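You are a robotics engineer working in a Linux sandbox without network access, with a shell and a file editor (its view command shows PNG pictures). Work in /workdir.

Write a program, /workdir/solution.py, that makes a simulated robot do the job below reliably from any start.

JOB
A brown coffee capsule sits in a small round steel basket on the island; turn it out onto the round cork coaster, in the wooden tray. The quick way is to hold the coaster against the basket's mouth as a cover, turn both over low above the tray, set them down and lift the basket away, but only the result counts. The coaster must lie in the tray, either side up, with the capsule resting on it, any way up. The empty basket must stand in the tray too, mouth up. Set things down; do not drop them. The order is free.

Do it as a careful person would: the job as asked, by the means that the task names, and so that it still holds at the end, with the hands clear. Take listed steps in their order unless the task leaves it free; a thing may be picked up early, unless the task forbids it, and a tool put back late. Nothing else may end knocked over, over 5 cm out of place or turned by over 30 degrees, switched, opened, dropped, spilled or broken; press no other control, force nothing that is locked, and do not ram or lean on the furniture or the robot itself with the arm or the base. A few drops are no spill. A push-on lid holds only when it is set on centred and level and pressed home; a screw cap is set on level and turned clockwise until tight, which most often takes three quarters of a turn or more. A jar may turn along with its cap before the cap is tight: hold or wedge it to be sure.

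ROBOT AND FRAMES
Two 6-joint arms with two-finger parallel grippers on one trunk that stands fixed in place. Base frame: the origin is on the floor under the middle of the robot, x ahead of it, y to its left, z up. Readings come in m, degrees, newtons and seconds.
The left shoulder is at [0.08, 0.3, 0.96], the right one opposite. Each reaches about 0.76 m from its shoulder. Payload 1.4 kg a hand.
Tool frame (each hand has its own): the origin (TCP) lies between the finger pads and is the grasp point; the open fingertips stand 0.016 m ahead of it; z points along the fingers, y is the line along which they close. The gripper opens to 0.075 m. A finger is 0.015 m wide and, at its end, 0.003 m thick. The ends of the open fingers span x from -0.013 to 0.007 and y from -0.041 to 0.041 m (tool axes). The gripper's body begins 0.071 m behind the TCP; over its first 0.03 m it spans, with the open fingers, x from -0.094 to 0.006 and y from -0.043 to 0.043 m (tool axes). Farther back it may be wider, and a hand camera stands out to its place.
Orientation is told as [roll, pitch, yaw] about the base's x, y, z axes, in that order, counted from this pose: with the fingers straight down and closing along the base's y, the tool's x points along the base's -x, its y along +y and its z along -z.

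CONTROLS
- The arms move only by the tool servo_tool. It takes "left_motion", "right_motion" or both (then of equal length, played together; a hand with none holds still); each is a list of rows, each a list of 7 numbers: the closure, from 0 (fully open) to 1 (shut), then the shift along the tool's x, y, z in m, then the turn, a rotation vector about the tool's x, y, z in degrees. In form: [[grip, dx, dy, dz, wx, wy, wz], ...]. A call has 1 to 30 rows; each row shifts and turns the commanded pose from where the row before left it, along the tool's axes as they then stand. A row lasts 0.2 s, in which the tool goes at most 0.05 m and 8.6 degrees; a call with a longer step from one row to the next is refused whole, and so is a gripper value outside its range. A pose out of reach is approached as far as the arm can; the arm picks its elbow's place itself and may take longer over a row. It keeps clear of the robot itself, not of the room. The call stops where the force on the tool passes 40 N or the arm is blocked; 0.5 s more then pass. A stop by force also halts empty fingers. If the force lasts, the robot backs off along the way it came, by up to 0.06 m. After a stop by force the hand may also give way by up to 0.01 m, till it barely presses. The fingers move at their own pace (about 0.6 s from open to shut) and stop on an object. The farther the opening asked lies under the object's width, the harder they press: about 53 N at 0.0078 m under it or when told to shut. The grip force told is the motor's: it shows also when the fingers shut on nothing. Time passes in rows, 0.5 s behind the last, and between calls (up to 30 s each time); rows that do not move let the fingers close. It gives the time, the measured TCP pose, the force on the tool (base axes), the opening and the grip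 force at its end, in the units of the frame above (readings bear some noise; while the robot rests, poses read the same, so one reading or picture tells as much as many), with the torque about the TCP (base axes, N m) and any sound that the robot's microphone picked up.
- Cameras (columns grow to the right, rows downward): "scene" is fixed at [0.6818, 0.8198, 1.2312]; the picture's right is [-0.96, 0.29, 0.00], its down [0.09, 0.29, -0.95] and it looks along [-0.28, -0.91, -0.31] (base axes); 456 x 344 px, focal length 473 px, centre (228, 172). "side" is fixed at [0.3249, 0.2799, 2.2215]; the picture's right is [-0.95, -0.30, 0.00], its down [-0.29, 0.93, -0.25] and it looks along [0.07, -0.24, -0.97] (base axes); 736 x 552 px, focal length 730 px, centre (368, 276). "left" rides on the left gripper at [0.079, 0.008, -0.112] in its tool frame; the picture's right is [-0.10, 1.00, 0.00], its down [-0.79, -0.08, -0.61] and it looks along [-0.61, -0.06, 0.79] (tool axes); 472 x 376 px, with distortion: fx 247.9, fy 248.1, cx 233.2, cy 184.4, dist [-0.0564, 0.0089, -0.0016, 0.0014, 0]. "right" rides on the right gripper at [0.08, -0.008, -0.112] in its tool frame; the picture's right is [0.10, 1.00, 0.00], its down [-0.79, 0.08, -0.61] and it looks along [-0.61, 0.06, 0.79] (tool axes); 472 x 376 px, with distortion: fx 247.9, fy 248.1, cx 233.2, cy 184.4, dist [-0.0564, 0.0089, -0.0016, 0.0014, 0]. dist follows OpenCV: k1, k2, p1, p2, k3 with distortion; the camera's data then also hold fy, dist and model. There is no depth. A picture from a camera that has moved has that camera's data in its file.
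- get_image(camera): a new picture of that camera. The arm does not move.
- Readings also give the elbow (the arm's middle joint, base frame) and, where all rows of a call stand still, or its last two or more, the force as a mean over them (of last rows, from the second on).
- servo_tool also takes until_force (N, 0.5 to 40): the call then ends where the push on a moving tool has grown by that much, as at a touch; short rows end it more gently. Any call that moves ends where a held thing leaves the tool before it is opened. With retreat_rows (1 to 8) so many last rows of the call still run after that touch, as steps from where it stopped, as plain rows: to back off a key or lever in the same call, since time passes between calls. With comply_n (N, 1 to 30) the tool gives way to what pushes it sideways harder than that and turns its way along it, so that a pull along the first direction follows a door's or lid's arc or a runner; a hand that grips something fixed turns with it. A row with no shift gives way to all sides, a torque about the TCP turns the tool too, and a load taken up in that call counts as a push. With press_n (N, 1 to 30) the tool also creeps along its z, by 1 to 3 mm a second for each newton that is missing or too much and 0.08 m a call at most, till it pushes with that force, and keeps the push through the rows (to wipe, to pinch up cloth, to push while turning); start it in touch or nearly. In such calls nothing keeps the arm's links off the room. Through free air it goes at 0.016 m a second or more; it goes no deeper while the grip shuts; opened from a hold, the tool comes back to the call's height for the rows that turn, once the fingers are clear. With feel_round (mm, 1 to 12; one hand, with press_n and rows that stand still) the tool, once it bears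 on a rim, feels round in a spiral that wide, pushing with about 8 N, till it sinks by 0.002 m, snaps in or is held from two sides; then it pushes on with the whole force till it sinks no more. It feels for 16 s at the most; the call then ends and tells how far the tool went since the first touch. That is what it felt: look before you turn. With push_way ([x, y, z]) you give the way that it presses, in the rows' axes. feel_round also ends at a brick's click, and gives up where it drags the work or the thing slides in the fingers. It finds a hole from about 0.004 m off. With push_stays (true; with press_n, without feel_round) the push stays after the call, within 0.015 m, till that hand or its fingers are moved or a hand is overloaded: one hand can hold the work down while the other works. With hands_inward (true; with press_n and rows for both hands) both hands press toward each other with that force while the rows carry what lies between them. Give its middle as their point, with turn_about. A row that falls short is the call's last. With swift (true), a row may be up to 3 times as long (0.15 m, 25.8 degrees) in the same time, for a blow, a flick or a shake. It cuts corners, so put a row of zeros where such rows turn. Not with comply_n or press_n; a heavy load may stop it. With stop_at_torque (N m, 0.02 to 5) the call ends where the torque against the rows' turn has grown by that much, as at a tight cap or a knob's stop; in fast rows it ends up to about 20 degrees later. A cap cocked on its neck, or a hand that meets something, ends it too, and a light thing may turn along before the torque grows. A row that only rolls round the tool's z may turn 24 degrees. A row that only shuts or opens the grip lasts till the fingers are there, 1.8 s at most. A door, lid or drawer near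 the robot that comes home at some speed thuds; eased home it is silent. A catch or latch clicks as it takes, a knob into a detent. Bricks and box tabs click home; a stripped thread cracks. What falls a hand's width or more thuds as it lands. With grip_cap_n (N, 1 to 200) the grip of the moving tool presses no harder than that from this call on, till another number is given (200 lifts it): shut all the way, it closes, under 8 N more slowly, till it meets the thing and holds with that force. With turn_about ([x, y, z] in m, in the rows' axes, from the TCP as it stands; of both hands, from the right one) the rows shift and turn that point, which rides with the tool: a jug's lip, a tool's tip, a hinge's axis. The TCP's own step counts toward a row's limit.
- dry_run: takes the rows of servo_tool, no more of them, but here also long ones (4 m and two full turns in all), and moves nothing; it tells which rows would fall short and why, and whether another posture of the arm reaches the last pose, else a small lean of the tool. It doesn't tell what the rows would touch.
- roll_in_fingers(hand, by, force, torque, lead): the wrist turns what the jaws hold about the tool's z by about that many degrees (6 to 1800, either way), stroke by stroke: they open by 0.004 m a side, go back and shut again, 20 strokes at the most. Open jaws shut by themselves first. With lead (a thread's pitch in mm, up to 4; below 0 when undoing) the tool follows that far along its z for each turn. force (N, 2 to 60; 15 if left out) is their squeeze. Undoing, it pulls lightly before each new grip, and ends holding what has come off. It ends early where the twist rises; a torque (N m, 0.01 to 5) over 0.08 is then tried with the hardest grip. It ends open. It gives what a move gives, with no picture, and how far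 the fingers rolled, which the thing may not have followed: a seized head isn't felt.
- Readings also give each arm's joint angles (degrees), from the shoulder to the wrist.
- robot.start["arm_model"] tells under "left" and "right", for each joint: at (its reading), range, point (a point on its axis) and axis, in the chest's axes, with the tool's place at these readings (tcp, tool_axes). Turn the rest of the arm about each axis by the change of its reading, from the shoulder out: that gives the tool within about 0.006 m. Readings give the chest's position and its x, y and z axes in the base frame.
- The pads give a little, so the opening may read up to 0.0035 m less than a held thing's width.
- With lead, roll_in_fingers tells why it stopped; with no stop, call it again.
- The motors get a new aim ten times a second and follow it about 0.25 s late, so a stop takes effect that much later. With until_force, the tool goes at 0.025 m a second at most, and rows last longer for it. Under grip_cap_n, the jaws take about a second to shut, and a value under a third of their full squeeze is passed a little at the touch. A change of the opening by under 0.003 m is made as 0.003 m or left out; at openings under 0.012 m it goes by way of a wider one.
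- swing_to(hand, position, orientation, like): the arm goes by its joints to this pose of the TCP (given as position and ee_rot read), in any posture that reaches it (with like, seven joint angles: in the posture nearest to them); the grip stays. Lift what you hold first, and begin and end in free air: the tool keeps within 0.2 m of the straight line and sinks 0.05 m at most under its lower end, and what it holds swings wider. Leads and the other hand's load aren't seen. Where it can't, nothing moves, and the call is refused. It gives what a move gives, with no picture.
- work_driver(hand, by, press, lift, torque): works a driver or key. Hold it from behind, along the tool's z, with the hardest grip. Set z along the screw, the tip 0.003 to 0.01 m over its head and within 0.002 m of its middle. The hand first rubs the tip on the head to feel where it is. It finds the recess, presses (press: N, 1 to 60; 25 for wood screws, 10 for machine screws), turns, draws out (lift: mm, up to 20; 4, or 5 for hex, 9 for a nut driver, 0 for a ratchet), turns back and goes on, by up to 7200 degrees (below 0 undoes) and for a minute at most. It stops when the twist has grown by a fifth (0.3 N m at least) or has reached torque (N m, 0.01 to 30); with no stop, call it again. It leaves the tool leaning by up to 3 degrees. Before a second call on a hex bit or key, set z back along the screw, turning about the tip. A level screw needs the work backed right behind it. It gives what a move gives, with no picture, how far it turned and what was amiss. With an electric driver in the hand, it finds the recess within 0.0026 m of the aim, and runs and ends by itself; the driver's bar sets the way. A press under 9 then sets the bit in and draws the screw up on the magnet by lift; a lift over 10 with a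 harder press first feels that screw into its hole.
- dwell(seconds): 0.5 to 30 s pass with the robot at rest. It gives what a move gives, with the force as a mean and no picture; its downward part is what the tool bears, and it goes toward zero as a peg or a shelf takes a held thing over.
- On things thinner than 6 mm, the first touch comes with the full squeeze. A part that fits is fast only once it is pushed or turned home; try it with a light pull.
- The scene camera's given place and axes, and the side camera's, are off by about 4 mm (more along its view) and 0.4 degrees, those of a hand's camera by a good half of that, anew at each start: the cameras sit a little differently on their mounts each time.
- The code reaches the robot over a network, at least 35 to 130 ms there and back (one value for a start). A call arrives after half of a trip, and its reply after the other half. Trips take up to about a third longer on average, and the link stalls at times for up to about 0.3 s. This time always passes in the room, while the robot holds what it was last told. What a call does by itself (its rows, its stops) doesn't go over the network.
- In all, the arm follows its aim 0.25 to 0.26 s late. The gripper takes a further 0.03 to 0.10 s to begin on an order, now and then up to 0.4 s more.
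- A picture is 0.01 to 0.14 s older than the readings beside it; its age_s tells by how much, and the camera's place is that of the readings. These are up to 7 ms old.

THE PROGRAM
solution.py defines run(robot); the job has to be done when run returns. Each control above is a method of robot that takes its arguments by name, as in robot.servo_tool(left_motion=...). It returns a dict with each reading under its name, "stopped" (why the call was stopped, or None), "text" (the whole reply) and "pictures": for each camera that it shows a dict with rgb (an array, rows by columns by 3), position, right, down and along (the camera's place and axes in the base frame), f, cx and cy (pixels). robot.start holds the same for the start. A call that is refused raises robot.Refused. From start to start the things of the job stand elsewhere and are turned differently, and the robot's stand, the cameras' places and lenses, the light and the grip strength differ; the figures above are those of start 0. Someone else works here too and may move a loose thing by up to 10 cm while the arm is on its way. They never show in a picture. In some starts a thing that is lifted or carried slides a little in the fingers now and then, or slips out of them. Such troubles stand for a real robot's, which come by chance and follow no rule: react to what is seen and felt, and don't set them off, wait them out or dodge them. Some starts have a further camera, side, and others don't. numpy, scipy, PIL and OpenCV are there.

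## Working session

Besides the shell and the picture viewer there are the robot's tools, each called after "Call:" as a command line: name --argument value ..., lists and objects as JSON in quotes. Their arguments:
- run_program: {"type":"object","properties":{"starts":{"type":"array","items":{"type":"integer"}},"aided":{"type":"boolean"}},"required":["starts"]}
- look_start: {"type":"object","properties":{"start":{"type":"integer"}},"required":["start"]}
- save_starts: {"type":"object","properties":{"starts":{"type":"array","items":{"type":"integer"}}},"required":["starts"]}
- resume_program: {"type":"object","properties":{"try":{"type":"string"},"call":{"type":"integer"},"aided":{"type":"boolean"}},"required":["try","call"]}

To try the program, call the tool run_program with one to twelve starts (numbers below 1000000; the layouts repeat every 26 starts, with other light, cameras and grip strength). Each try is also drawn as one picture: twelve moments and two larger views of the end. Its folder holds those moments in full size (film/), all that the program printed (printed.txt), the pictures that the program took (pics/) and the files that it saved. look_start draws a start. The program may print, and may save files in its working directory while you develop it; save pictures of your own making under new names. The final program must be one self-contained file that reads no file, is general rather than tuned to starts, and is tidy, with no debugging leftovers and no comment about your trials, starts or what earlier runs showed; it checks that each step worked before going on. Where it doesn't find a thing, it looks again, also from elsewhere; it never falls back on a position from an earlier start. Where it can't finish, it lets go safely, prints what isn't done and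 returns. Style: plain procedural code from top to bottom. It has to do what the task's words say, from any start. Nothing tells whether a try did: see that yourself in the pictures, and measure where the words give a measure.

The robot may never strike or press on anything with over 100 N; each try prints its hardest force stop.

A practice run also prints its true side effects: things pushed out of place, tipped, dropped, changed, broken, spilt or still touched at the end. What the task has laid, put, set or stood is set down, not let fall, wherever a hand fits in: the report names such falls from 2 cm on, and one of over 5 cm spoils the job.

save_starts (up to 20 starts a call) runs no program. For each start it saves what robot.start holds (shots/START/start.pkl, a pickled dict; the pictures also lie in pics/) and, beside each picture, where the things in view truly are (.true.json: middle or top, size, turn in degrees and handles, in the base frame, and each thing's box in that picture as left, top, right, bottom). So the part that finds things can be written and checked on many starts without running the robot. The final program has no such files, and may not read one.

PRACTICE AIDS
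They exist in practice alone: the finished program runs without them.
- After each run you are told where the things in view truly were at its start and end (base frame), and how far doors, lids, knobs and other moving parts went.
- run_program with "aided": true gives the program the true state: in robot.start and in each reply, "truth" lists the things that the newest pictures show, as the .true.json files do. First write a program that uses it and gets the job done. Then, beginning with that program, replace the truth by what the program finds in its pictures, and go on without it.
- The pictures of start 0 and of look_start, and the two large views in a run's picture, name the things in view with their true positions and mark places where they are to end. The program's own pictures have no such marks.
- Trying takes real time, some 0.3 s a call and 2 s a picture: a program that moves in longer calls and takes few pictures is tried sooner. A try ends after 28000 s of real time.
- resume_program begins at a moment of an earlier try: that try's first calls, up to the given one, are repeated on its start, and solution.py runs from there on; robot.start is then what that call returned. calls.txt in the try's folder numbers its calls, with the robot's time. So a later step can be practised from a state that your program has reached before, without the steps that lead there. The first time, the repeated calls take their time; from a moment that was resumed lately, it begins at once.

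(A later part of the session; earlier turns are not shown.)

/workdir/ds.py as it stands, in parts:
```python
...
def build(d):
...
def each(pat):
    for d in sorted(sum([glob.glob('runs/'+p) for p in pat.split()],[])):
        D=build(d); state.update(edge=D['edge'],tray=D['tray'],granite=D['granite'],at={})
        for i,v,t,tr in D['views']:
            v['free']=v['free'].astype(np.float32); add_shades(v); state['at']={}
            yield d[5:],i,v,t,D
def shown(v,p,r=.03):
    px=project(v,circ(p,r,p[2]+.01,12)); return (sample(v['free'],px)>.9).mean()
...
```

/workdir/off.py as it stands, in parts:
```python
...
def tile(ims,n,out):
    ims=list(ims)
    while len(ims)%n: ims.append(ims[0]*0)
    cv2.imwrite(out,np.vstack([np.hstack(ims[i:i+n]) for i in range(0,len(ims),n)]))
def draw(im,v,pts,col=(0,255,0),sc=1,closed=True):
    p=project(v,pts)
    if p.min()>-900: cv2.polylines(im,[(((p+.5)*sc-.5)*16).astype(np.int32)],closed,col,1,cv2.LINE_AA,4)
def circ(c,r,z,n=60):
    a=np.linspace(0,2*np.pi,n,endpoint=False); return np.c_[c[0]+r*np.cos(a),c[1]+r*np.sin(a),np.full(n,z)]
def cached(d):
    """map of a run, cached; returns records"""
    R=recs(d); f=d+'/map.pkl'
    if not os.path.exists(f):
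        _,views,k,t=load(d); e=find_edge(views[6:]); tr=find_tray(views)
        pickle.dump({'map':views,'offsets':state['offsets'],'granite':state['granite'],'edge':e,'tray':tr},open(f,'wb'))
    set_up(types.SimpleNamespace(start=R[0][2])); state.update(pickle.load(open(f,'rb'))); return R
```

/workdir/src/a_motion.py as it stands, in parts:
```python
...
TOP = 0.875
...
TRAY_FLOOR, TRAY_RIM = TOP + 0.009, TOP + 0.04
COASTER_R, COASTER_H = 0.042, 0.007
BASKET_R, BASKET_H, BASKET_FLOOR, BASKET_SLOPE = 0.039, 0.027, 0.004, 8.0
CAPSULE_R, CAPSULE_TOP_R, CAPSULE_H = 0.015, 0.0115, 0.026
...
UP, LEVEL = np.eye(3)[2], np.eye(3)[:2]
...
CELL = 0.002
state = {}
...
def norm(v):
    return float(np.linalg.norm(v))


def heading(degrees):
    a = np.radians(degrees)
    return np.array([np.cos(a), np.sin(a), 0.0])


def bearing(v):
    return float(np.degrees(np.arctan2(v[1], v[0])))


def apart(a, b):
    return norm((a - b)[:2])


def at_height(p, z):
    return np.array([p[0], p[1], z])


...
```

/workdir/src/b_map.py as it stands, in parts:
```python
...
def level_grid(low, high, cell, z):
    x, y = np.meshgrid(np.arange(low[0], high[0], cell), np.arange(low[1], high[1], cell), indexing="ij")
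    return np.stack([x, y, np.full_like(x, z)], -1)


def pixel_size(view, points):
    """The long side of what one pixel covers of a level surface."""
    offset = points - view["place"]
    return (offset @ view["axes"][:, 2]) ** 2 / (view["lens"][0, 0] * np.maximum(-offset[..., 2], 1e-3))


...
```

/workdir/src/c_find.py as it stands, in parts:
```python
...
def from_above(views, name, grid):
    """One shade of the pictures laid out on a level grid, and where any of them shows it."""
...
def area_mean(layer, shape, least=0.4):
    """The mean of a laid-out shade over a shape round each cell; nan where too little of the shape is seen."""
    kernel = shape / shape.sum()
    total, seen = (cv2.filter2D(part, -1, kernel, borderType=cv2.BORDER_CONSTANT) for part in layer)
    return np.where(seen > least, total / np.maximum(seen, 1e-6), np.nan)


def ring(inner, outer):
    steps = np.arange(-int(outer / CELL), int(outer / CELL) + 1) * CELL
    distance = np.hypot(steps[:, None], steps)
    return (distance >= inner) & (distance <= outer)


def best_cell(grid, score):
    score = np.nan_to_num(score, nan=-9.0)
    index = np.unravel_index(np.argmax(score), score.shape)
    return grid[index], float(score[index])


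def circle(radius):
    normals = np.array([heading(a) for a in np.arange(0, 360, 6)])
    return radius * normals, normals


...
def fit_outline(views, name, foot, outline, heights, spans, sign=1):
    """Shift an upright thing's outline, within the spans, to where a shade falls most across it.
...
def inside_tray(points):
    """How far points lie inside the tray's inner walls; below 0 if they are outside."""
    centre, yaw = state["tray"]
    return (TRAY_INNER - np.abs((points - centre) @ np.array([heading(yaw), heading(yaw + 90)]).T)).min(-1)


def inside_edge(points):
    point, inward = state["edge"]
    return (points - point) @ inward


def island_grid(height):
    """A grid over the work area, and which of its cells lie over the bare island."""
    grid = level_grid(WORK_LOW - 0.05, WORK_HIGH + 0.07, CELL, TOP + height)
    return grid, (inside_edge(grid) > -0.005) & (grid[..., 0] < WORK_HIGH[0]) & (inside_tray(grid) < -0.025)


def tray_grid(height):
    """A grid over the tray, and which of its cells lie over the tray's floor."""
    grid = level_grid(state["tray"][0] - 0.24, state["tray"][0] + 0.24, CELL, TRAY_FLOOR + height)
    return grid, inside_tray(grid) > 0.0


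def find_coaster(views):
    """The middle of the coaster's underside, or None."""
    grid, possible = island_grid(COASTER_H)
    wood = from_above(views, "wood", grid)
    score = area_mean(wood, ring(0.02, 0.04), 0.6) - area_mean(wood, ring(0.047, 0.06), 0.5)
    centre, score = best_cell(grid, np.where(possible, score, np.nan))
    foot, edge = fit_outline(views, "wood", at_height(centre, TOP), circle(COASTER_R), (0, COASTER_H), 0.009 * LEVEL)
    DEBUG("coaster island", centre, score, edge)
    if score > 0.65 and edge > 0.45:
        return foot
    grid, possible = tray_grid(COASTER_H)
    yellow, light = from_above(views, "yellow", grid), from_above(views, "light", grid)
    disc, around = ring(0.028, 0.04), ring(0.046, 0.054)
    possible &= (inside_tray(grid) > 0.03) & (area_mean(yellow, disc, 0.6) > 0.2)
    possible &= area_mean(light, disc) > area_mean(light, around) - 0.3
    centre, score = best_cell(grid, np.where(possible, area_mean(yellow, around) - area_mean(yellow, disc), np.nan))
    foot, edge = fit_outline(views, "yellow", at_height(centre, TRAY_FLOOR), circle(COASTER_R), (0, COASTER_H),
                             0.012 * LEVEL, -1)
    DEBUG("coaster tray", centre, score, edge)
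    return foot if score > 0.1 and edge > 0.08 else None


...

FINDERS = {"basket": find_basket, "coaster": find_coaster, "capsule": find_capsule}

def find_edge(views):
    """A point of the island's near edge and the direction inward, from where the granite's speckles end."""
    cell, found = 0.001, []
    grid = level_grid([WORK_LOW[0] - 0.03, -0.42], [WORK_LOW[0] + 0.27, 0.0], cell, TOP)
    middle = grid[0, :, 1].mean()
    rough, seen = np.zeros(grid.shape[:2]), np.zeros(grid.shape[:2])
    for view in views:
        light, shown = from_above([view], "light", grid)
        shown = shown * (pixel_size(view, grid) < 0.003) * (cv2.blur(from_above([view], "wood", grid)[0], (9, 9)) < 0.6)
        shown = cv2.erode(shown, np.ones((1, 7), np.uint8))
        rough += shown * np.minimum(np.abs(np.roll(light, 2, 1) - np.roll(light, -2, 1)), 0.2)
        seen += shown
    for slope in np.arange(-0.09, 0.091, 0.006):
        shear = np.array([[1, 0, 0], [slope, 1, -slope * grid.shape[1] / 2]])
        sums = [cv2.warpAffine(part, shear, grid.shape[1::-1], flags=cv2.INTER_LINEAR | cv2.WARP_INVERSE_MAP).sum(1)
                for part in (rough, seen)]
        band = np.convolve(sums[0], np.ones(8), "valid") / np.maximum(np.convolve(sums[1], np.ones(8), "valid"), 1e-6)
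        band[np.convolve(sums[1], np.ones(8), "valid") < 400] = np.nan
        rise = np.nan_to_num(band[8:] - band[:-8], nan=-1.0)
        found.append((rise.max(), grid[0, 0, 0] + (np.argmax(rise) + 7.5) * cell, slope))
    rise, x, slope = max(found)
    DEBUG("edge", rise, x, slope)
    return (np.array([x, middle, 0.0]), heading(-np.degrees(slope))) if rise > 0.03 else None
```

```bash
cd /workdir; cat > t12.py <<'E'
__name__='x'; exec(open('ds.py').read())
for d in sorted(glob.glob('runs/009_*')+glob.glob('runs/01[01]_*')):
    try: D=build(d)
    except Exception as e: print(d,'ERR',e); continue
    R=cached(d); V=state['map']
    out=[]
    for name,vs in(('67',V[6:]),('x>.38',[v for v in V if v['place'][0]>.38]),('all',V)):
        e=find_edge(vs)
        if e is None: out.append(name+' None'); continue
        a,b=D['edge_true']; pts=[a+(b-a)*t for t in(.4,.7)]
        out.append(name+' %5.1f %5.1f'%tuple(-(p-e[0])@e[1]*1000 for p in pts))
    print(d[5:].ljust(12),'edge x %.2f'%D['edge_true'][0][0],' | '.join(out),'scale %.3f rot %.1f'%(D['scale'],D['rot']))
E
python3 t12.py
```

```text
009_start0   edge x 0.39 67   1.9   1.3 | x>.38   3.5   4.5 | all -10.3 -10.1 scale 1.008 rot -0.2
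009_start1   edge x 0.36 67   2.6   2.8 | x>.38   2.6   2.8 | all   2.6   2.8 scale 1.010 rot 0.1
009_start12  edge x 0.36 67   2.8   3.5 | x>.38   2.8   3.5 | all   7.6   1.0 scale 1.008 rot 1.0
009_start13  edge x 0.30 67   2.7   3.1 | x>.38   2.7   3.1 | all   2.7   3.1 scale 1.002 rot -0.8
009_start15  edge x 0.32 67   3.6   3.5 | x>.38   3.6   3.5 | all   3.5   4.1 scale 1.007 rot 2.0
009_start16  edge x 0.41 67   0.7   1.0 | x>.38   0.7   1.0 | all -11.3 -11.0 scale 1.007 rot 0.2
009_start19  edge x 0.31 67   3.1   3.4 | x>.38   3.1   3.4 | all   3.3   2.9 scale 1.007 rot -0.2
009_start2   edge x 0.37 67   2.7   3.0 | x>.38   2.7   3.0 | all  -7.4  -6.4 scale 1.005 rot 0.8
009_start25  edge x 0.36 67   1.2   1.0 | x>.38   1.2   1.0 | all  -8.0  -7.5 scale 0.995 rot -0.4
009_start4   edge x 0.38 67   3.4   2.7 | x>.38   3.4   2.7 | all  -7.7  -7.7 scale 1.007 rot 2.1
009_start6   edge x 0.31 67   2.6   2.4 | x>.38   3.6   3.4 | all   2.6   2.4 scale 0.999 rot -0.1
009_start8   edge x 0.42 67   0.5   1.2 | x>.38   0.5   1.2 | all -12.5 -11.8 scale 1.008 rot 1.0
010_start13  edge x 0.30 67   2.6   3.0 | x>.38   2.6   3.0 | all   2.6   3.0 scale 1.001 rot -0.8
011_start0   edge x 0.39 67   2.1   1.0 | x>.38   3.8   4.1 | all -10.0 -10.5 scale 1.010 rot -0.5
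011_start1   edge x 0.36 67   2.8   3.1 | x>.38   2.8   3.1 | all   2.8   3.1 scale 1.011 rot 0.1
011_start2   edge x 0.37 67   3.2   3.5 | x>.38   3.2   3.5 | all  -8.0  -7.0 scale 1.006 rot 0.8
011_start3   edge x 0.37 67   2.1   2.7 | x>.38   2.1   2.7 | all  -8.1  -6.8 scale 1.006 rot 0.6
011_start4   edge x 0.38 67   4.4   3.6 | x>.38   4.4   3.6 | all  -6.8  -6.8 scale 1.007 rot 2.1
011_start5   edge x 0.37 67   2.5   2.4 | x>.38   2.5   2.4 | all   3.5   3.4 scale 1.008 rot 0.7
```

```bash
cd /workdir; cat > t13.py <<'E'
__name__='x'; exec(open('ds.py').read())
ims=[]
for d,i,v,t,D in each('010_* 011_*'):
    if 'basket' in t and shown(v,t['basket'][0],.03)>.9 and pixel_size(v,t['basket'][0])<.0025:
        b=t['basket'][0]; c=t.get('capsule',(b+1,))[0]; full=apart(b,c)<.03
        G=level_grid(b-.06,b+.0599,CELL,b[2]-.013+.028)
        out=[]
        for name in('red','rust','glow','light','yellow'):
            L=from_above([v],name,G); a=area_mean(L,ring(0,.009),.8); r=area_mean(L,ring(.018,.026),.5)
            near=np.linalg.norm((G-b)[...,:2],axis=-1)<.022
            p,s=best_cell(G,np.where(near,a,np.nan)); p2,s2=best_cell(G,np.where(near,a-r,np.nan))
            out.append('%s %.2f(%2.0f) %.2f(%2.0f)'%(name,s,min(99,apart(p,c)*1e3),s2,min(99,apart(p2,c)*1e3)))
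        print(d[-7:],i,'FULL ' if full else 'empty','T' if b[2]>.893 else 'I','%.1f'%(pixel_size(v,b)*1e3),' '.join(out))
E
python3 t13.py | awk '{k=$1 $3 $4; if(n[k]++<3) print}'
```

```text
start13 9 FULL  I 0.8 red 0.62( 6) 0.41( 6) rust 0.35( 6) 0.24(22) glow 2.93( 4) 0.68( 6) light 4.95(20) 0.46( 6) yellow 0.54( 6) 0.38( 6)
start13 10 FULL  I 1.1 red 0.56( 8) 0.41( 8) rust 0.34( 8) 0.24( 6) glow 2.86( 8) 0.57(10) light 5.25(22) 0.64(20) yellow 0.47(11) 0.36(11)
start13 14 FULL  T 1.1 red 0.55( 9) 0.43( 7) rust 0.34( 9) 0.26( 7) glow 2.86(10) 0.55(13) light 5.15(16) 0.60(20) yellow 0.47(13) 0.41(13)
start13 16 FULL  T 0.8 red 0.61( 7) 0.40( 8) rust 0.36(23) 0.21(23) glow 2.94( 5) 0.72( 5) light 4.24( 4) 0.52( 4) yellow 0.55( 5) 0.41( 5)
start13 34 FULL  T 0.9 red 0.61( 6) 0.32( 6) rust 0.42(11) 0.23(13) glow 2.73( 4) 0.65( 3) light 3.88( 4) 0.66( 4) yellow 0.44( 5) 0.26( 4)
start13 40 empty T 1.0 red 0.29(99) 0.12(99) rust 0.12(99) 0.05(99) glow 2.58(99) 0.19(99) light 4.73(99) 0.28(99) yellow 0.36(99) 0.17(99)
_start0 9 FULL  I 1.5 red 0.64( 7) 0.51( 7) rust 0.46(12) 0.33( 9) glow 2.93( 7) 0.63( 9) light 5.47(20) 1.00(20) yellow 0.40(12) 0.38( 7)
_start0 15 FULL  T 1.0 red 0.66( 5) 0.36( 5) rust 0.50( 7) 0.31( 7) glow 2.86( 4) 0.65( 5) light 3.85( 5) 0.63( 5) yellow 0.40(19) 0.25(12)
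_start1 9 FULL  I 1.4 red 0.49( 7) 0.36( 7) rust 0.41( 7) 0.29( 8) glow 2.47( 3) 0.62( 4) light 4.15( 9) 0.76( 6) yellow 0.16( 6) 0.14( 6)
_start1 15 FULL  T 1.0 red 0.58( 4) 0.36( 4) rust 0.44( 6) 0.25( 6) glow 2.62( 4) 0.85( 3) light 3.70( 5) 0.85( 5) yellow 0.33( 2) 0.27( 1)
_start1 29 FULL  T 1.0 red 0.58( 4) 0.37( 4) rust 0.45( 6) 0.26( 6) glow 2.60( 4) 0.85( 5) light 3.67( 5) 0.85( 5) yellow 0.31( 1) 0.28( 1)
_start1 30 FULL  T 1.8 red 0.66( 7) 0.58( 7) rust 0.49( 5) 0.42( 5) glow 2.64(13) 0.68(15) light 5.06(19) 0.81(17) yellow 0.37(15) 0.37(13)
_start2 9 FULL  I 1.5 red 0.67( 7) 0.47( 7) rust 0.51(10) 0.37(10) glow 2.83( 4) 0.52( 4) light 4.57(22) 0.40( 7) yellow 0.33( 6) 0.20( 6)
_start2 10 FULL  I 1.3 red 0.66( 7) 0.38( 6) rust 0.50( 8) 0.30( 8) glow 2.86( 4) 0.57( 4) light 4.05( 6) 0.48( 3) yellow 0.37( 4) 0.23(20)
_start2 11 FULL  I 1.4 red 0.67( 7) 0.48( 7) rust 0.51(10) 0.37(10) glow 2.81( 4) 0.54( 4) light 4.53(22) 0.39( 7) yellow 0.34( 4) 0.22( 4)
_start3 9 FULL  I 1.6 red 0.61( 7) 0.41( 8) rust 0.50( 8) 0.33( 8) glow 2.70( 4) 0.49( 6) light 4.43(22) 0.47( 6) yellow 0.24(22) 0.19(22)
_start3 15 FULL  T 0.9 red 0.67( 4) 0.34( 4) rust 0.48( 6) 0.26( 8) glow 2.93( 2) 0.74( 2) light 3.88( 4) 0.76( 4) yellow 0.41( 2) 0.26( 0)
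_start3 28 FULL  T 1.0 red 0.67( 4) 0.34( 4) rust 0.50( 8) 0.27( 8) glow 2.89( 2) 0.71( 2) light 3.83( 4) 0.74( 4) yellow 0.39( 2) 0.24( 0)
_start3 29 FULL  T 1.8 red 0.71( 6) 0.57( 6) rust 0.59( 6) 0.45( 6) glow 2.69( 8) 0.54(12) light 4.92(16) 0.85(14) yellow 0.24( 6) 0.23( 8)
_start4 9 FULL  I 1.4 red 0.62( 7) 0.46( 7) rust 0.49(10) 0.36(10) glow 2.83( 4) 0.59( 4) light 4.49(11) 0.48( 6) yellow 0.28( 6) 0.22( 6)
_start4 10 FULL  I 1.3 red 0.62( 7) 0.37( 6) rust 0.50( 8) 0.32( 8) glow 2.88( 2) 0.56( 4) light 4.20( 7) 0.55( 4) yellow 0.40(20) 0.32(20)
_start4 11 FULL  I 1.2 red 0.62( 7) 0.40( 7) rust 0.50(10) 0.33(10) glow 2.83( 2) 0.56( 4) light 4.33(11) 0.54( 6) yellow 0.33(20) 0.28(20)
_start4 20 FULL  T 0.9 red 0.63( 7) 0.34( 7) rust 0.47(17) 0.34(17) glow 3.03( 4) 0.70( 5) light 4.08( 4) 0.71( 4) yellow 0.44( 4) 0.27( 4)
_start5 9 FULL  I 1.6 red 0.58(10) 0.47(10) rust 0.39( 9) 0.27( 9) glow 2.73(10) 0.64(12) light 5.44(20) 1.06(18) yellow 0.41(14) 0.41(13)
_start5 15 FULL  T 1.0 red 0.63( 4) 0.35( 3) rust 0.48( 6) 0.30( 8) glow 2.79( 3) 0.67( 3) light 3.89(12) 0.65( 5) yellow 0.35( 1) 0.27(14)
_start5 35 FULL  T 1.0 red 0.62( 3) 0.37( 3) rust 0.47( 6) 0.29( 8) glow 2.77( 4) 0.70( 3) light 3.88(15) 0.65( 6) yellow 0.34( 3) 0.24(12)
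```

```bash
cd /workdir; cp -r src src_011; python3 - <<'E'
s=open('src/c_find.py').read()
a=s.index('def find_coaster'); b=s.index('FINDERS =')
s=s[:a]+'''def distance_from(grid, place):
    return np.linalg.norm((grid - place)[..., :2], axis=-1)


def find_coaster(views):
    """The middle of the coaster's underside, or None."""
    grid, possible = island_grid(COASTER_H)
    wood = from_above(views, "wood", grid)
    score = area_mean(wood, ring(0.02, 0.04), 0.5) - area_mean(wood, ring(0.047, 0.06), 0.4)
    centre, score = best_cell(grid, np.where(possible, score, np.nan))
    foot, edge = fit_outline(views, "wood", at_height(centre, TOP), circle(COASTER_R), (0, COASTER_H), 0.009 * LEVEL)
    DEBUG("coaster island", centre, score, edge)
    if score > 0.65 and edge > 0.4:
        return foot
    grid, possible = tray_grid(COASTER_H)
    yellow, light = from_above(views, "yellow", grid), from_above(views, "light", grid)
    disc, around = ring(0.028, 0.04), ring(0.046, 0.054)
    possible &= (inside_tray(grid) > 0.03) & (area_mean(yellow, disc, 0.6) > 0.2)
    possible &= area_mean(light, disc) > area_mean(light, around) - 0.3
    if state["at"].get("basket") is not None:
        possible &= distance_from(grid, state["at"]["basket"]) > 0.06
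    centre, score = best_cell(grid, np.where(possible, area_mean(yellow, around) - area_mean(yellow, disc), np.nan))
    foot, edge = fit_outline(views, "yellow", at_height(centre, TRAY_FLOOR), circle(COASTER_R), (0, COASTER_H),
                             0.012 * LEVEL, -1)
    DEBUG("coaster tray", centre, score, edge)
    return foot if score > 0.1 and edge > 0.08 else None


def find_basket(views):
    """The middle of the basket's underside, or None."""
    mouth = circle(BASKET_R - 0.001), (BASKET_H, BASKET_H), 0.012 * LEVEL
    grid, possible = tray_grid(BASKET_H)
    yellow, light = from_above(views, "yellow", grid), from_above(views, "light", grid)
    possible &= inside_tray(grid) > 0.02
    possible &= area_mean(light, ring(0, 0.03), 0.5) < area_mean(light, ring(0.047, 0.06)) - 0.4
    score = area_mean(yellow, ring(0.047, 0.06)) - area_mean(yellow, ring(0.028, 0.037), 0.5)
    centre, score = best_cell(grid, np.where(possible, score, np.nan))
    DEBUG("basket tray", centre, score)
    if score > 0.25:
        return fit_outline(views, "yellow", at_height(centre, TRAY_FLOOR), *mouth, -1)[0]
    grid, possible = island_grid(BASKET_H / 2)
    light, rust = from_above(views, "light", grid), from_above(views, "rust", grid)
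    score = (area_mean(light, ring(0.055, 0.075)) - area_mean(light, ring(0, 0.034), 0.5)
             - 4 * np.abs(area_mean(rust, ring(0.055, 0.07))))
    centre, score = best_cell(grid, np.where(possible & (inside_edge(grid) > 0.02), score, np.nan))
    DEBUG("basket island", centre, score)
    if score < 0.6:
        return None
    away = heading(bearing(centre - views[0]["place"]))
    fits = [fit_outline(views, "light", at_height(centre + shift * away, TOP), *mouth, 0) for shift in (-0.01, 0, 0.01)]
    DEBUG("basket fits", *[x for f in fits for x in f])
    return max(fits, key=lambda fit: fit[1])[0]


def level_under(place):
    """The height of what a small thing at this place rests on."""
    coaster = state["at"].get("coaster")
    if coaster is not None and apart(place, coaster) < COASTER_R:
        return coaster[2] + COASTER_H
    return TRAY_FLOOR if inside_tray(place) > 0 else TOP


def find_capsule(views):
    """The middle of the capsule's underside, or None."""
    basket = find_basket(views)
    if basket is not None:
        grid = level_grid(basket - 0.06, basket + 0.06, CELL, basket[2] + BASKET_FLOOR + CAPSULE_H)
        red = from_above(views, "red", grid)
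        score = area_mean(red, ring(0, 0.009), 0.8) - area_mean(red, ring(0.018, 0.026))
        centre, score = best_cell(grid, np.where(distance_from(grid, basket) < 0.026, score, np.nan))
        DEBUG("capsule basket", centre, score)
        if score > 0.23:
            return fit_outline(views, "glow", centre - CAPSULE_H * UP, circle(CAPSULE_TOP_R), (CAPSULE_H, CAPSULE_H),
                               0.01 * LEVEL)[0]
    grid, possible = island_grid(0.028)
    rust = from_above(views, "rust", grid)
    score = area_mean(rust, ring(0, 0.012), 0.8) - 4 * np.maximum(area_mean(rust, ring(0.035, 0.06)), 0)
    centre, score = best_cell(grid, np.where(possible | (inside_tray(grid) > 0.006), score, np.nan))
    DEBUG("capsule", centre, score)
    if score < 0.28:
        return None
    return fit_outline(views, "rust", at_height(centre, level_under(centre)), circle(CAPSULE_R), (0.004, CAPSULE_H),
                       0.015 * LEVEL)[0]


'''+s[b:]
s=s.replace('''return (np.array([x, middle, 0.0]), heading(-np.degrees(slope))) if rise > 0.03 else None''','''return (np.array([x - 0.002, middle, 0.0]), heading(-np.degrees(slope))) if rise > 0.03 else None''')
open('src/c_find.py','w').write(s)
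E
cat > t14.py <<'E'
__name__='x'; exec(open('ds.py').read())
L=[]
def DEBUG(*a): L.append(a)
things=sys.argv[2].split()
n={}
for d,i,v,t,D in each(sys.argv[1]):
    for th in things:
        state['at']={k:t[k][0]-[0,0,{'basket':.013,'coaster':.003,'capsule':.013}[k]] for k in t if k!=th}
        if 'basket' not in state['at'] and th!='basket' and 'lastb' in n: state['at']['basket']=n['lastb']
        if 'basket' in t: n['lastb']=t['basket'][0]
        L.clear(); f=FINDERS[th]([v])
        vis=th in t and shown(v,t[th][0],.015 if th=='capsule' else .035)>.7 and pixel_size(v,t[th][0])<.0022 and t[th][0][2]>.8
        e=apart(f,t[th][0])*1e3 if f is not None and th in t else None
        bad=(f is None and vis) or (f is not None and (e is None or e>(6 if vis else 20)))
        k=(th,'vis' if vis else 'hid','bad' if bad else 'ok'); n[k]=n.get(k,0)+1
        if vis and e is not None: n.setdefault(th,[]).append(e)
        if bad: print(d,i,th,'vis' if vis else 'hid','err',e and round(e,1),'px %.1f'%(pixel_size(v,t[th][0])*1e3) if th in t else '',[(a[0],)+tuple(round(x,2) for x in a[1:] if np.ndim(x)==0) for a in L])
for k in sorted(k for k in n if isinstance(k,tuple)): print(k,n[k])
for th in things: print(th,np.percentile(n[th],[50,90,100]).round(1))
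E
time python3 t14.py '010_* 011_*' 'basket capsule coaster'; python3 - <<'E'
exec(open('/workdir/off.py').read())
R=cached('runs/011_start0'); print([v['place'].round(3) for v in state['map']])
E
```

```text
010_start13 10 capsule vis err 7.1 px 1.1 [('basket tray', -9.0), ('basket island', 1.04), ('basket fits', 0.47, 0.47, 0.47), ('capsule basket', 0.41)]
010_start13 13 basket vis err 64.3 px 1.0 [('basket tray', -9.0), ('basket island', 1.28), ('basket fits', 0.39, 0.39, 0.24)]
010_start13 13 capsule vis err 63.7 px 1.2 [('basket tray', -9.0), ('basket island', 1.28), ('basket fits', 0.39, 0.39, 0.24), ('capsule basket', 0.44)]
010_start13 14 basket vis err None px 1.1 [('basket tray', 0.12), ('basket island', 0.35)]
010_start13 14 capsule vis err None px 1.2 [('basket tray', 0.12), ('basket island', 0.35), ('capsule', 0.12)]
010_start13 15 capsule vis err 23.0 px 1.3 [('basket tray', 0.28), ('capsule basket', 0.42)]
011_start0 9 capsule vis err 8.2 px 1.5 [('basket tray', -9.0), ('basket island', 1.05), ('basket fits', 0.5, 0.5, 0.5), ('capsule basket', 0.51)]
011_start0 16 basket hid err 510.9 px 4.4 [('basket tray', -9.0), ('basket island', 0.83), ('basket fits', 0.32, 0.28, 0.28)]
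011_start0 16 capsule hid err 531.8 px 4.4 [('basket tray', -9.0), ('basket island', 0.83), ('basket fits', 0.32, 0.28, 0.28), ('capsule basket', 0.42)]
011_start0 23 basket hid err None  [('basket tray', 0.54)]
011_start0 23 capsule hid err None  [('basket tray', 0.54), ('capsule basket', 0.5)]
011_start0 24 basket hid err None  [('basket tray', 0.47)]
011_start0 24 capsule hid err None  [('basket tray', 0.47), ('capsule basket', 0.35)]
011_start0 25 basket hid err None  [('basket tray', 0.16), ('basket island', 0.7), ('basket fits', 0.28, 0.28, 0.28)]
011_start0 26 basket hid err None  [('basket tray', 0.53)]
011_start0 26 capsule hid err None  [('basket tray', 0.53), ('capsule basket', 0.38)]
011_start0 27 basket hid err None  [('basket tray', 0.48)]
011_start0 27 capsule hid err None  [('basket tray', 0.48), ('capsule basket', 0.34)]
011_start0 28 basket hid err None  [('basket tray', 0.48)]
011_start0 28 capsule hid err None  [('basket tray', 0.48), ('capsule basket', 0.35)]
011_start0 33 basket hid err None  [('basket tray', 0.44)]
011_start0 33 capsule hid err None  [('basket tray', 0.44), ('capsule basket', 0.17), ('capsule', 0.62)]
011_start1 9 capsule vis err 6.1 px 1.4 [('basket tray', -9.0), ('basket island', 1.11), ('basket fits', 0.53, 0.53, 0.53), ('capsule basket', 0.35)]
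011_start1 16 basket hid err 484.7 px 3.7 [('basket tray', -9.0), ('basket island', 0.93), ('basket fits', 0.34, 0.34, 0.37)]
011_start1 18 basket hid err 477.3 px 3.7 [('basket tray', -9.0), ('basket island', 1.05), ('basket fits', 0.34, 0.33, 0.33)]
011_start1 18 capsule hid err 473.3 px 3.7 [('basket tray', -9.0), ('basket island', 1.05), ('basket fits', 0.34, 0.33, 0.33), ('capsule basket', 0.35)]
011_start1 21 basket hid err 491.0 px 3.6 [('basket tray', -9.0), ('basket island', 1.5), ('basket fits', 0.34, 0.34, 0.34)]
011_start1 21 capsule hid err 471.8 px 3.7 [('basket tray', -9.0), ('basket island', 1.5), ('basket fits', 0.34, 0.34, 0.34), ('capsule basket', 0.64)]
011_start1 30 basket vis err 7.1 px 1.8 [('basket tray', 0.64)]
011_start1 30 capsule vis err 14.3 px 1.8 [('basket tray', 0.64), ('capsule basket', 0.58)]
011_start1 32 basket hid err 305.5 px 0.1 [('basket tray', -9.0), ('basket island', 0.74), ('basket fits', 0.26, 0.25, 0.26)]
011_start1 33 basket hid err 305.3 px 0.1 [('basket tray', -0.24), ('basket island', 0.78), ('basket fits', 0.3, 0.3, 0.3)]
011_start1 35 basket hid err 307.1 px 0.1 [('basket tray', -0.25), ('basket island', 0.76), ('basket fits', 0.32, 0.32, 0.32)]
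011_start1 36 basket hid err 306.8 px 0.1 [('basket tray', -9.0), ('basket island', 0.74), ('basket fits', 0.32, 0.32, 0.32)]
011_start1 38 basket hid err 307.3 px 0.1 [('basket tray', -9.0), ('basket island', 0.75), ('basket fits', 0.31, 0.31, 0.31)]
011_start1 39 basket hid err 307.5 px 0.1 [('basket tray', -9.0), ('basket island', 0.75), ('basket fits', 0.29, 0.29, 0.29)]
011_start1 43 basket hid err 302.9 px 0.1 [('basket tray', -9.0), ('basket island', 0.77), ('basket fits', 0.26, 0.26, 0.26)]
011_start1 54 capsule vis err 135.4 px 1.0 [('basket tray', 0.48), ('capsule basket', 0.23)]
011_start2 9 capsule vis err 7.2 px 1.5 [('basket tray', -9.0), ('basket island', 0.97), ('basket fits', 0.24, 0.49, 0.49), ('capsule basket', 0.47)]
011_start2 11 capsule vis err 7.1 px 1.4 [('basket tray', -9.0), ('basket island', 0.98), ('basket fits', 0.26, 0.49, 0.49), ('capsule basket', 0.48)]
011_start2 13 capsule vis err 7.1 px 1.4 [('basket tray', -9.0), ('basket island', 0.96), ('basket fits', 0.27, 0.49, 0.49), ('capsule basket', 0.48)]
011_start2 15 capsule vis err 7.0 px 1.4 [('basket tray', -9.0), ('basket island', 0.98), ('basket fits', 0.27, 0.48, 0.48), ('capsule basket', 0.46)]
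011_start2 17 capsule vis err 7.0 px 1.5 [('basket tray', -9.0), ('basket island', 0.98), ('basket fits', 0.24, 0.48, 0.48), ('capsule basket', 0.47)]
011_start3 9 capsule vis err 7.8 px 1.6 [('basket tray', -9.0), ('basket island', 1.14), ('basket fits', 0.51, 0.51, 0.21), ('capsule basket', 0.41)]
011_start3 16 basket hid err 484.6 px 4.5 [('basket tray', -9.0), ('basket island', 0.88), ('basket fits', 0.27, 0.27, 0.27)]
011_start3 16 capsule hid err 466.4 px 4.5 [('basket tray', -9.0), ('basket island', 0.88), ('basket fits', 0.27, 0.27, 0.27), ('capsule basket', 0.39)]
011_start3 17 basket hid err 692.8 px 0.3 [('basket tray', -9.0), ('basket island', 1.05), ('basket fits', 0.29, 0.29, 0.18)]
011_start3 18 basket hid err 478.4 px 3.9 [('basket tray', -9.0), ('basket island', 1.12), ('basket fits', 0.36, 0.33, 0.29)]
011_start3 18 capsule hid err 471.6 px 3.9 [('basket tray', -9.0), ('basket island', 1.12), ('basket fits', 0.36, 0.33, 0.29), ('capsule basket', 0.62)]
011_start3 19 basket hid err 273.2 px 1.6 [('basket tray', -9.0), ('basket island', 0.92), ('basket fits', 0.38, 0.38, 0.38)]
011_start3 20 basket hid err 478.7 px 3.9 [('basket tray', -9.0), ('basket island', 1.09), ('basket fits', 0.39, 0.36, 0.32)]
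011_start3 20 capsule hid err 473.0 px 4.0 [('basket tray', -9.0), ('basket island', 1.09), ('basket fits', 0.39, 0.36, 0.32), ('capsule basket', 0.6)]
011_start3 27 coaster vis err 258.4 px 1.0 [('coaster island', 0.76, 0.43)]
011_start3 29 capsule vis err 12.9 px 1.9 [('basket tray', 0.61), ('capsule basket', 0.57)]
011_start4 9 capsule vis err 6.9 px 1.4 [('basket tray', -9.0), ('basket island', 0.92), ('basket fits', 0.27, 0.47, 0.47), ('capsule basket', 0.46)]
011_start4 21 basket hid err 480.9 px 4.0 [('basket tray', -9.0), ('basket island', 1.35), ('basket fits', 0.31, 0.31, 0.31)]
011_start4 21 capsule hid err 459.5 px 4.1 [('basket tray', -9.0), ('basket island', 1.35), ('basket fits', 0.31, 0.31, 0.31), ('capsule basket', 0.55)]
011_start4 22 basket hid err 279.4 px 0.9 [('basket tray', -9.0), ('basket island', 0.69), ('basket fits', 0.23, 0.23, 0.21)]
011_start4 23 basket hid err 480.2 px 4.0 [('basket tray', -9.0), ('basket island', 1.32), ('basket fits', 0.31, 0.31, 0.3)]
011_start4 23 capsule hid err 459.6 px 4.0 [('basket tray', -9.0), ('basket island', 1.32), ('basket fits', 0.31, 0.31, 0.3), ('capsule basket', 0.47)]
011_start4 24 basket hid err 742.9 px 0.8 [('basket tray', -9.0), ('basket island', 0.96), ('basket fits', 0.28, 0.28, 0.27)]
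011_start4 26 basket hid err 750.6 px 2.2 [('basket tray', -9.0), ('basket island', 0.86), ('basket fits', 0.44, 0.44, 0.31)]
011_start4 28 basket hid err 749.3 px 2.2 [('basket tray', -9.0), ('basket island', 0.85), ('basket fits', 0.45, 0.45, 0.31)]
011_start4 30 basket hid err 751.1 px 2.2 [('basket tray', -9.0), ('basket island', 0.81), ('basket fits', 0.42, 0.31, 0.32)]
011_start4 31 basket hid err 380.7 px 4.8 [('basket tray', -9.0), ('basket island', 0.6), ('basket fits', 0.21, 0.21, 0.21)]
011_start4 32 basket hid err 751.8 px 2.2 [('basket tray', -9.0), ('basket island', 0.8), ('basket fits', 0.41, 0.41, 0.31)]
011_start4 33 basket hid err 381.5 px 4.8 [('basket tray', -9.0), ('basket island', 0.6), ('basket fits', 0.21, 0.21, 0.2)]
011_start4 34 basket hid err 771.7 px 2.2 [('basket tray', -9.0), ('basket island', 0.84), ('basket fits', 0.37, 0.37, 0.37)]
011_start5 9 capsule vis err 13.9 px 1.6 [('basket tray', -9.0), ('basket island', 1.02), ('basket fits', 0.46, 0.46, 0.46), ('capsule basket', 0.46)]
011_start5 9 coaster hid err 338.1 px 0.2 [('coaster island', 0.67, 0.17), ('coaster tray', 0.13, 0.1)]
011_start5 16 basket hid err 504.4 px 4.0 [('basket tray', -9.0), ('basket island', 1.31), ('basket fits', 0.29, 0.29, 0.29)]
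011_start5 16 capsule hid err 484.6 px 4.1 [('basket tray', -9.0), ('basket island', 1.31), ('basket fits', 0.29, 0.29, 0.29), ('capsule basket', 0.62)]
011_start5 17 basket hid err 322.7 px 0.9 [('basket tray', -9.0), ('basket island', 0.68), ('basket fits', 0.25, 0.25, 0.23)]
011_start5 18 basket hid err 501.1 px 4.0 [('basket tray', -9.0), ('basket island', 1.26), ('basket fits', 0.3, 0.28, 0.28)]
011_start5 18 capsule hid err 487.1 px 4.1 [('basket tray', -9.0), ('basket island', 1.26), ('basket fits', 0.3, 0.28, 0.28), ('capsule basket', 0.59)]
011_start5 21 basket hid err 505.5 px 4.0 [('basket tray', -9.0), ('basket island', 1.15), ('basket fits', 0.27, 0.27, 0.27)]
011_start5 21 capsule hid err 484.8 px 4.1 [('basket tray', -9.0), ('basket island', 1.15), ('basket fits', 0.27, 0.27, 0.27), ('capsule basket', 0.46)]
011_start5 24 basket hid err 505.1 px 4.0 [('basket tray', -9.0), ('basket island', 0.86), ('basket fits', 0.26, 0.26, 0.26)]
011_start5 24 capsule hid err 488.4 px 4.0 [('basket tray', -9.0), ('basket island', 0.86), ('basket fits', 0.26, 0.26, 0.26), ('capsule basket', 0.37)]
011_start5 27 basket hid err 505.6 px 4.0 [('basket tray', -9.0), ('basket island', 0.66), ('basket fits', 0.23, 0.24, 0.24)]
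011_start5 27 capsule hid err 488.7 px 4.0 [('basket tray', -9.0), ('basket island', 0.66), ('basket fits', 0.23, 0.24, 0.24), ('capsule basket', 0.36)]
011_start5 34 coaster vis err 289.0 px 1.1 [('coaster island', 0.75, 0.55)]
('basket', 'hid', 'bad') 40
('basket', 'hid', 'ok') 29
('basket', 'vis', 'bad') 3
('basket', 'vis', 'ok') 41
('capsule', 'hid', 'bad') 19
('capsule', 'hid', 'ok') 46
('capsule', 'vis', 'bad') 17
('capsule', 'vis', 'ok') 31
('coaster', 'hid', 'bad') 1
('coaster', 'hid', 'ok') 53
('coaster', 'vis', 'bad') 2
('coaster', 'vis', 'ok') 57
basket [ 1.5  4.5 64.3]
capsule [  4.7  13.3 135.4]
coaster [  2.5   4.4 289. ]
[array([0.244, 0.343, 1.142]), array([0.271, 0.138, 1.138]), array([0.413, 0.254, 1.144]), array([0.416, 0.453, 1.157]), array([ 0.242, -0.337,  1.145]), array([ 0.271, -0.135,  1.138]), array([ 0.412, -0.256,  1.139]), array([ 0.412, -0.455,  1.152])]
real	0m34.696s
user	0m34.536s
sys	0m0.714s
```

```bash
cd /workdir; cat > t15.py <<'E'
# python3 t15.py thing ncols run:idx,idx ... : what a finder finds (green) and the truth (red)
__name__='x'; exec(open('ds.py').read())
th=sys.argv[1]; ims=[]
for a in sys.argv[3:]:
    run,idx=a.split(':'); idx=[int(i) for i in idx.split(',')]
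    for d,i,v,t,D in each(run):
        if i not in idx: continue
        state['at']={k:t[k][0]-[0,0,{'basket':.013,'coaster':.003,'capsule':.013}[k]] for k in t if k!=th}
        f=FINDERS[th]([v]); im=v['rgb'][...,::-1].copy(); r,h={'basket':(.039,.027),'coaster':(.042,.007),'capsule':(.0115,.026)}[th]
        if f is not None: draw(im,v,circ(f,r,f[2]+h))
        if th in t: draw(im,v,circ(t[th][0],r,t[th][0][2]+h/2),(0,0,255))
        im=im[:270]; cv2.putText(im,'%s %d %s'%(d,i,None if f is None else f.round(2)),(3,262),0,.45,(0,255,0),1); ims.append(im)
tile(ims,int(sys.argv[2]),'v/t.png')
E
python3 t15.py basket 4 011_start1:16,32,30 011_start3:17,19 011_start4:22,24,26,31 011_start5:17 011_start0:25 010_start13:14; cp v/t.png v/t1.png; python3 t15.py coaster 3 011_start3:27 011_start5:34,9
```

```text
(no output)
```

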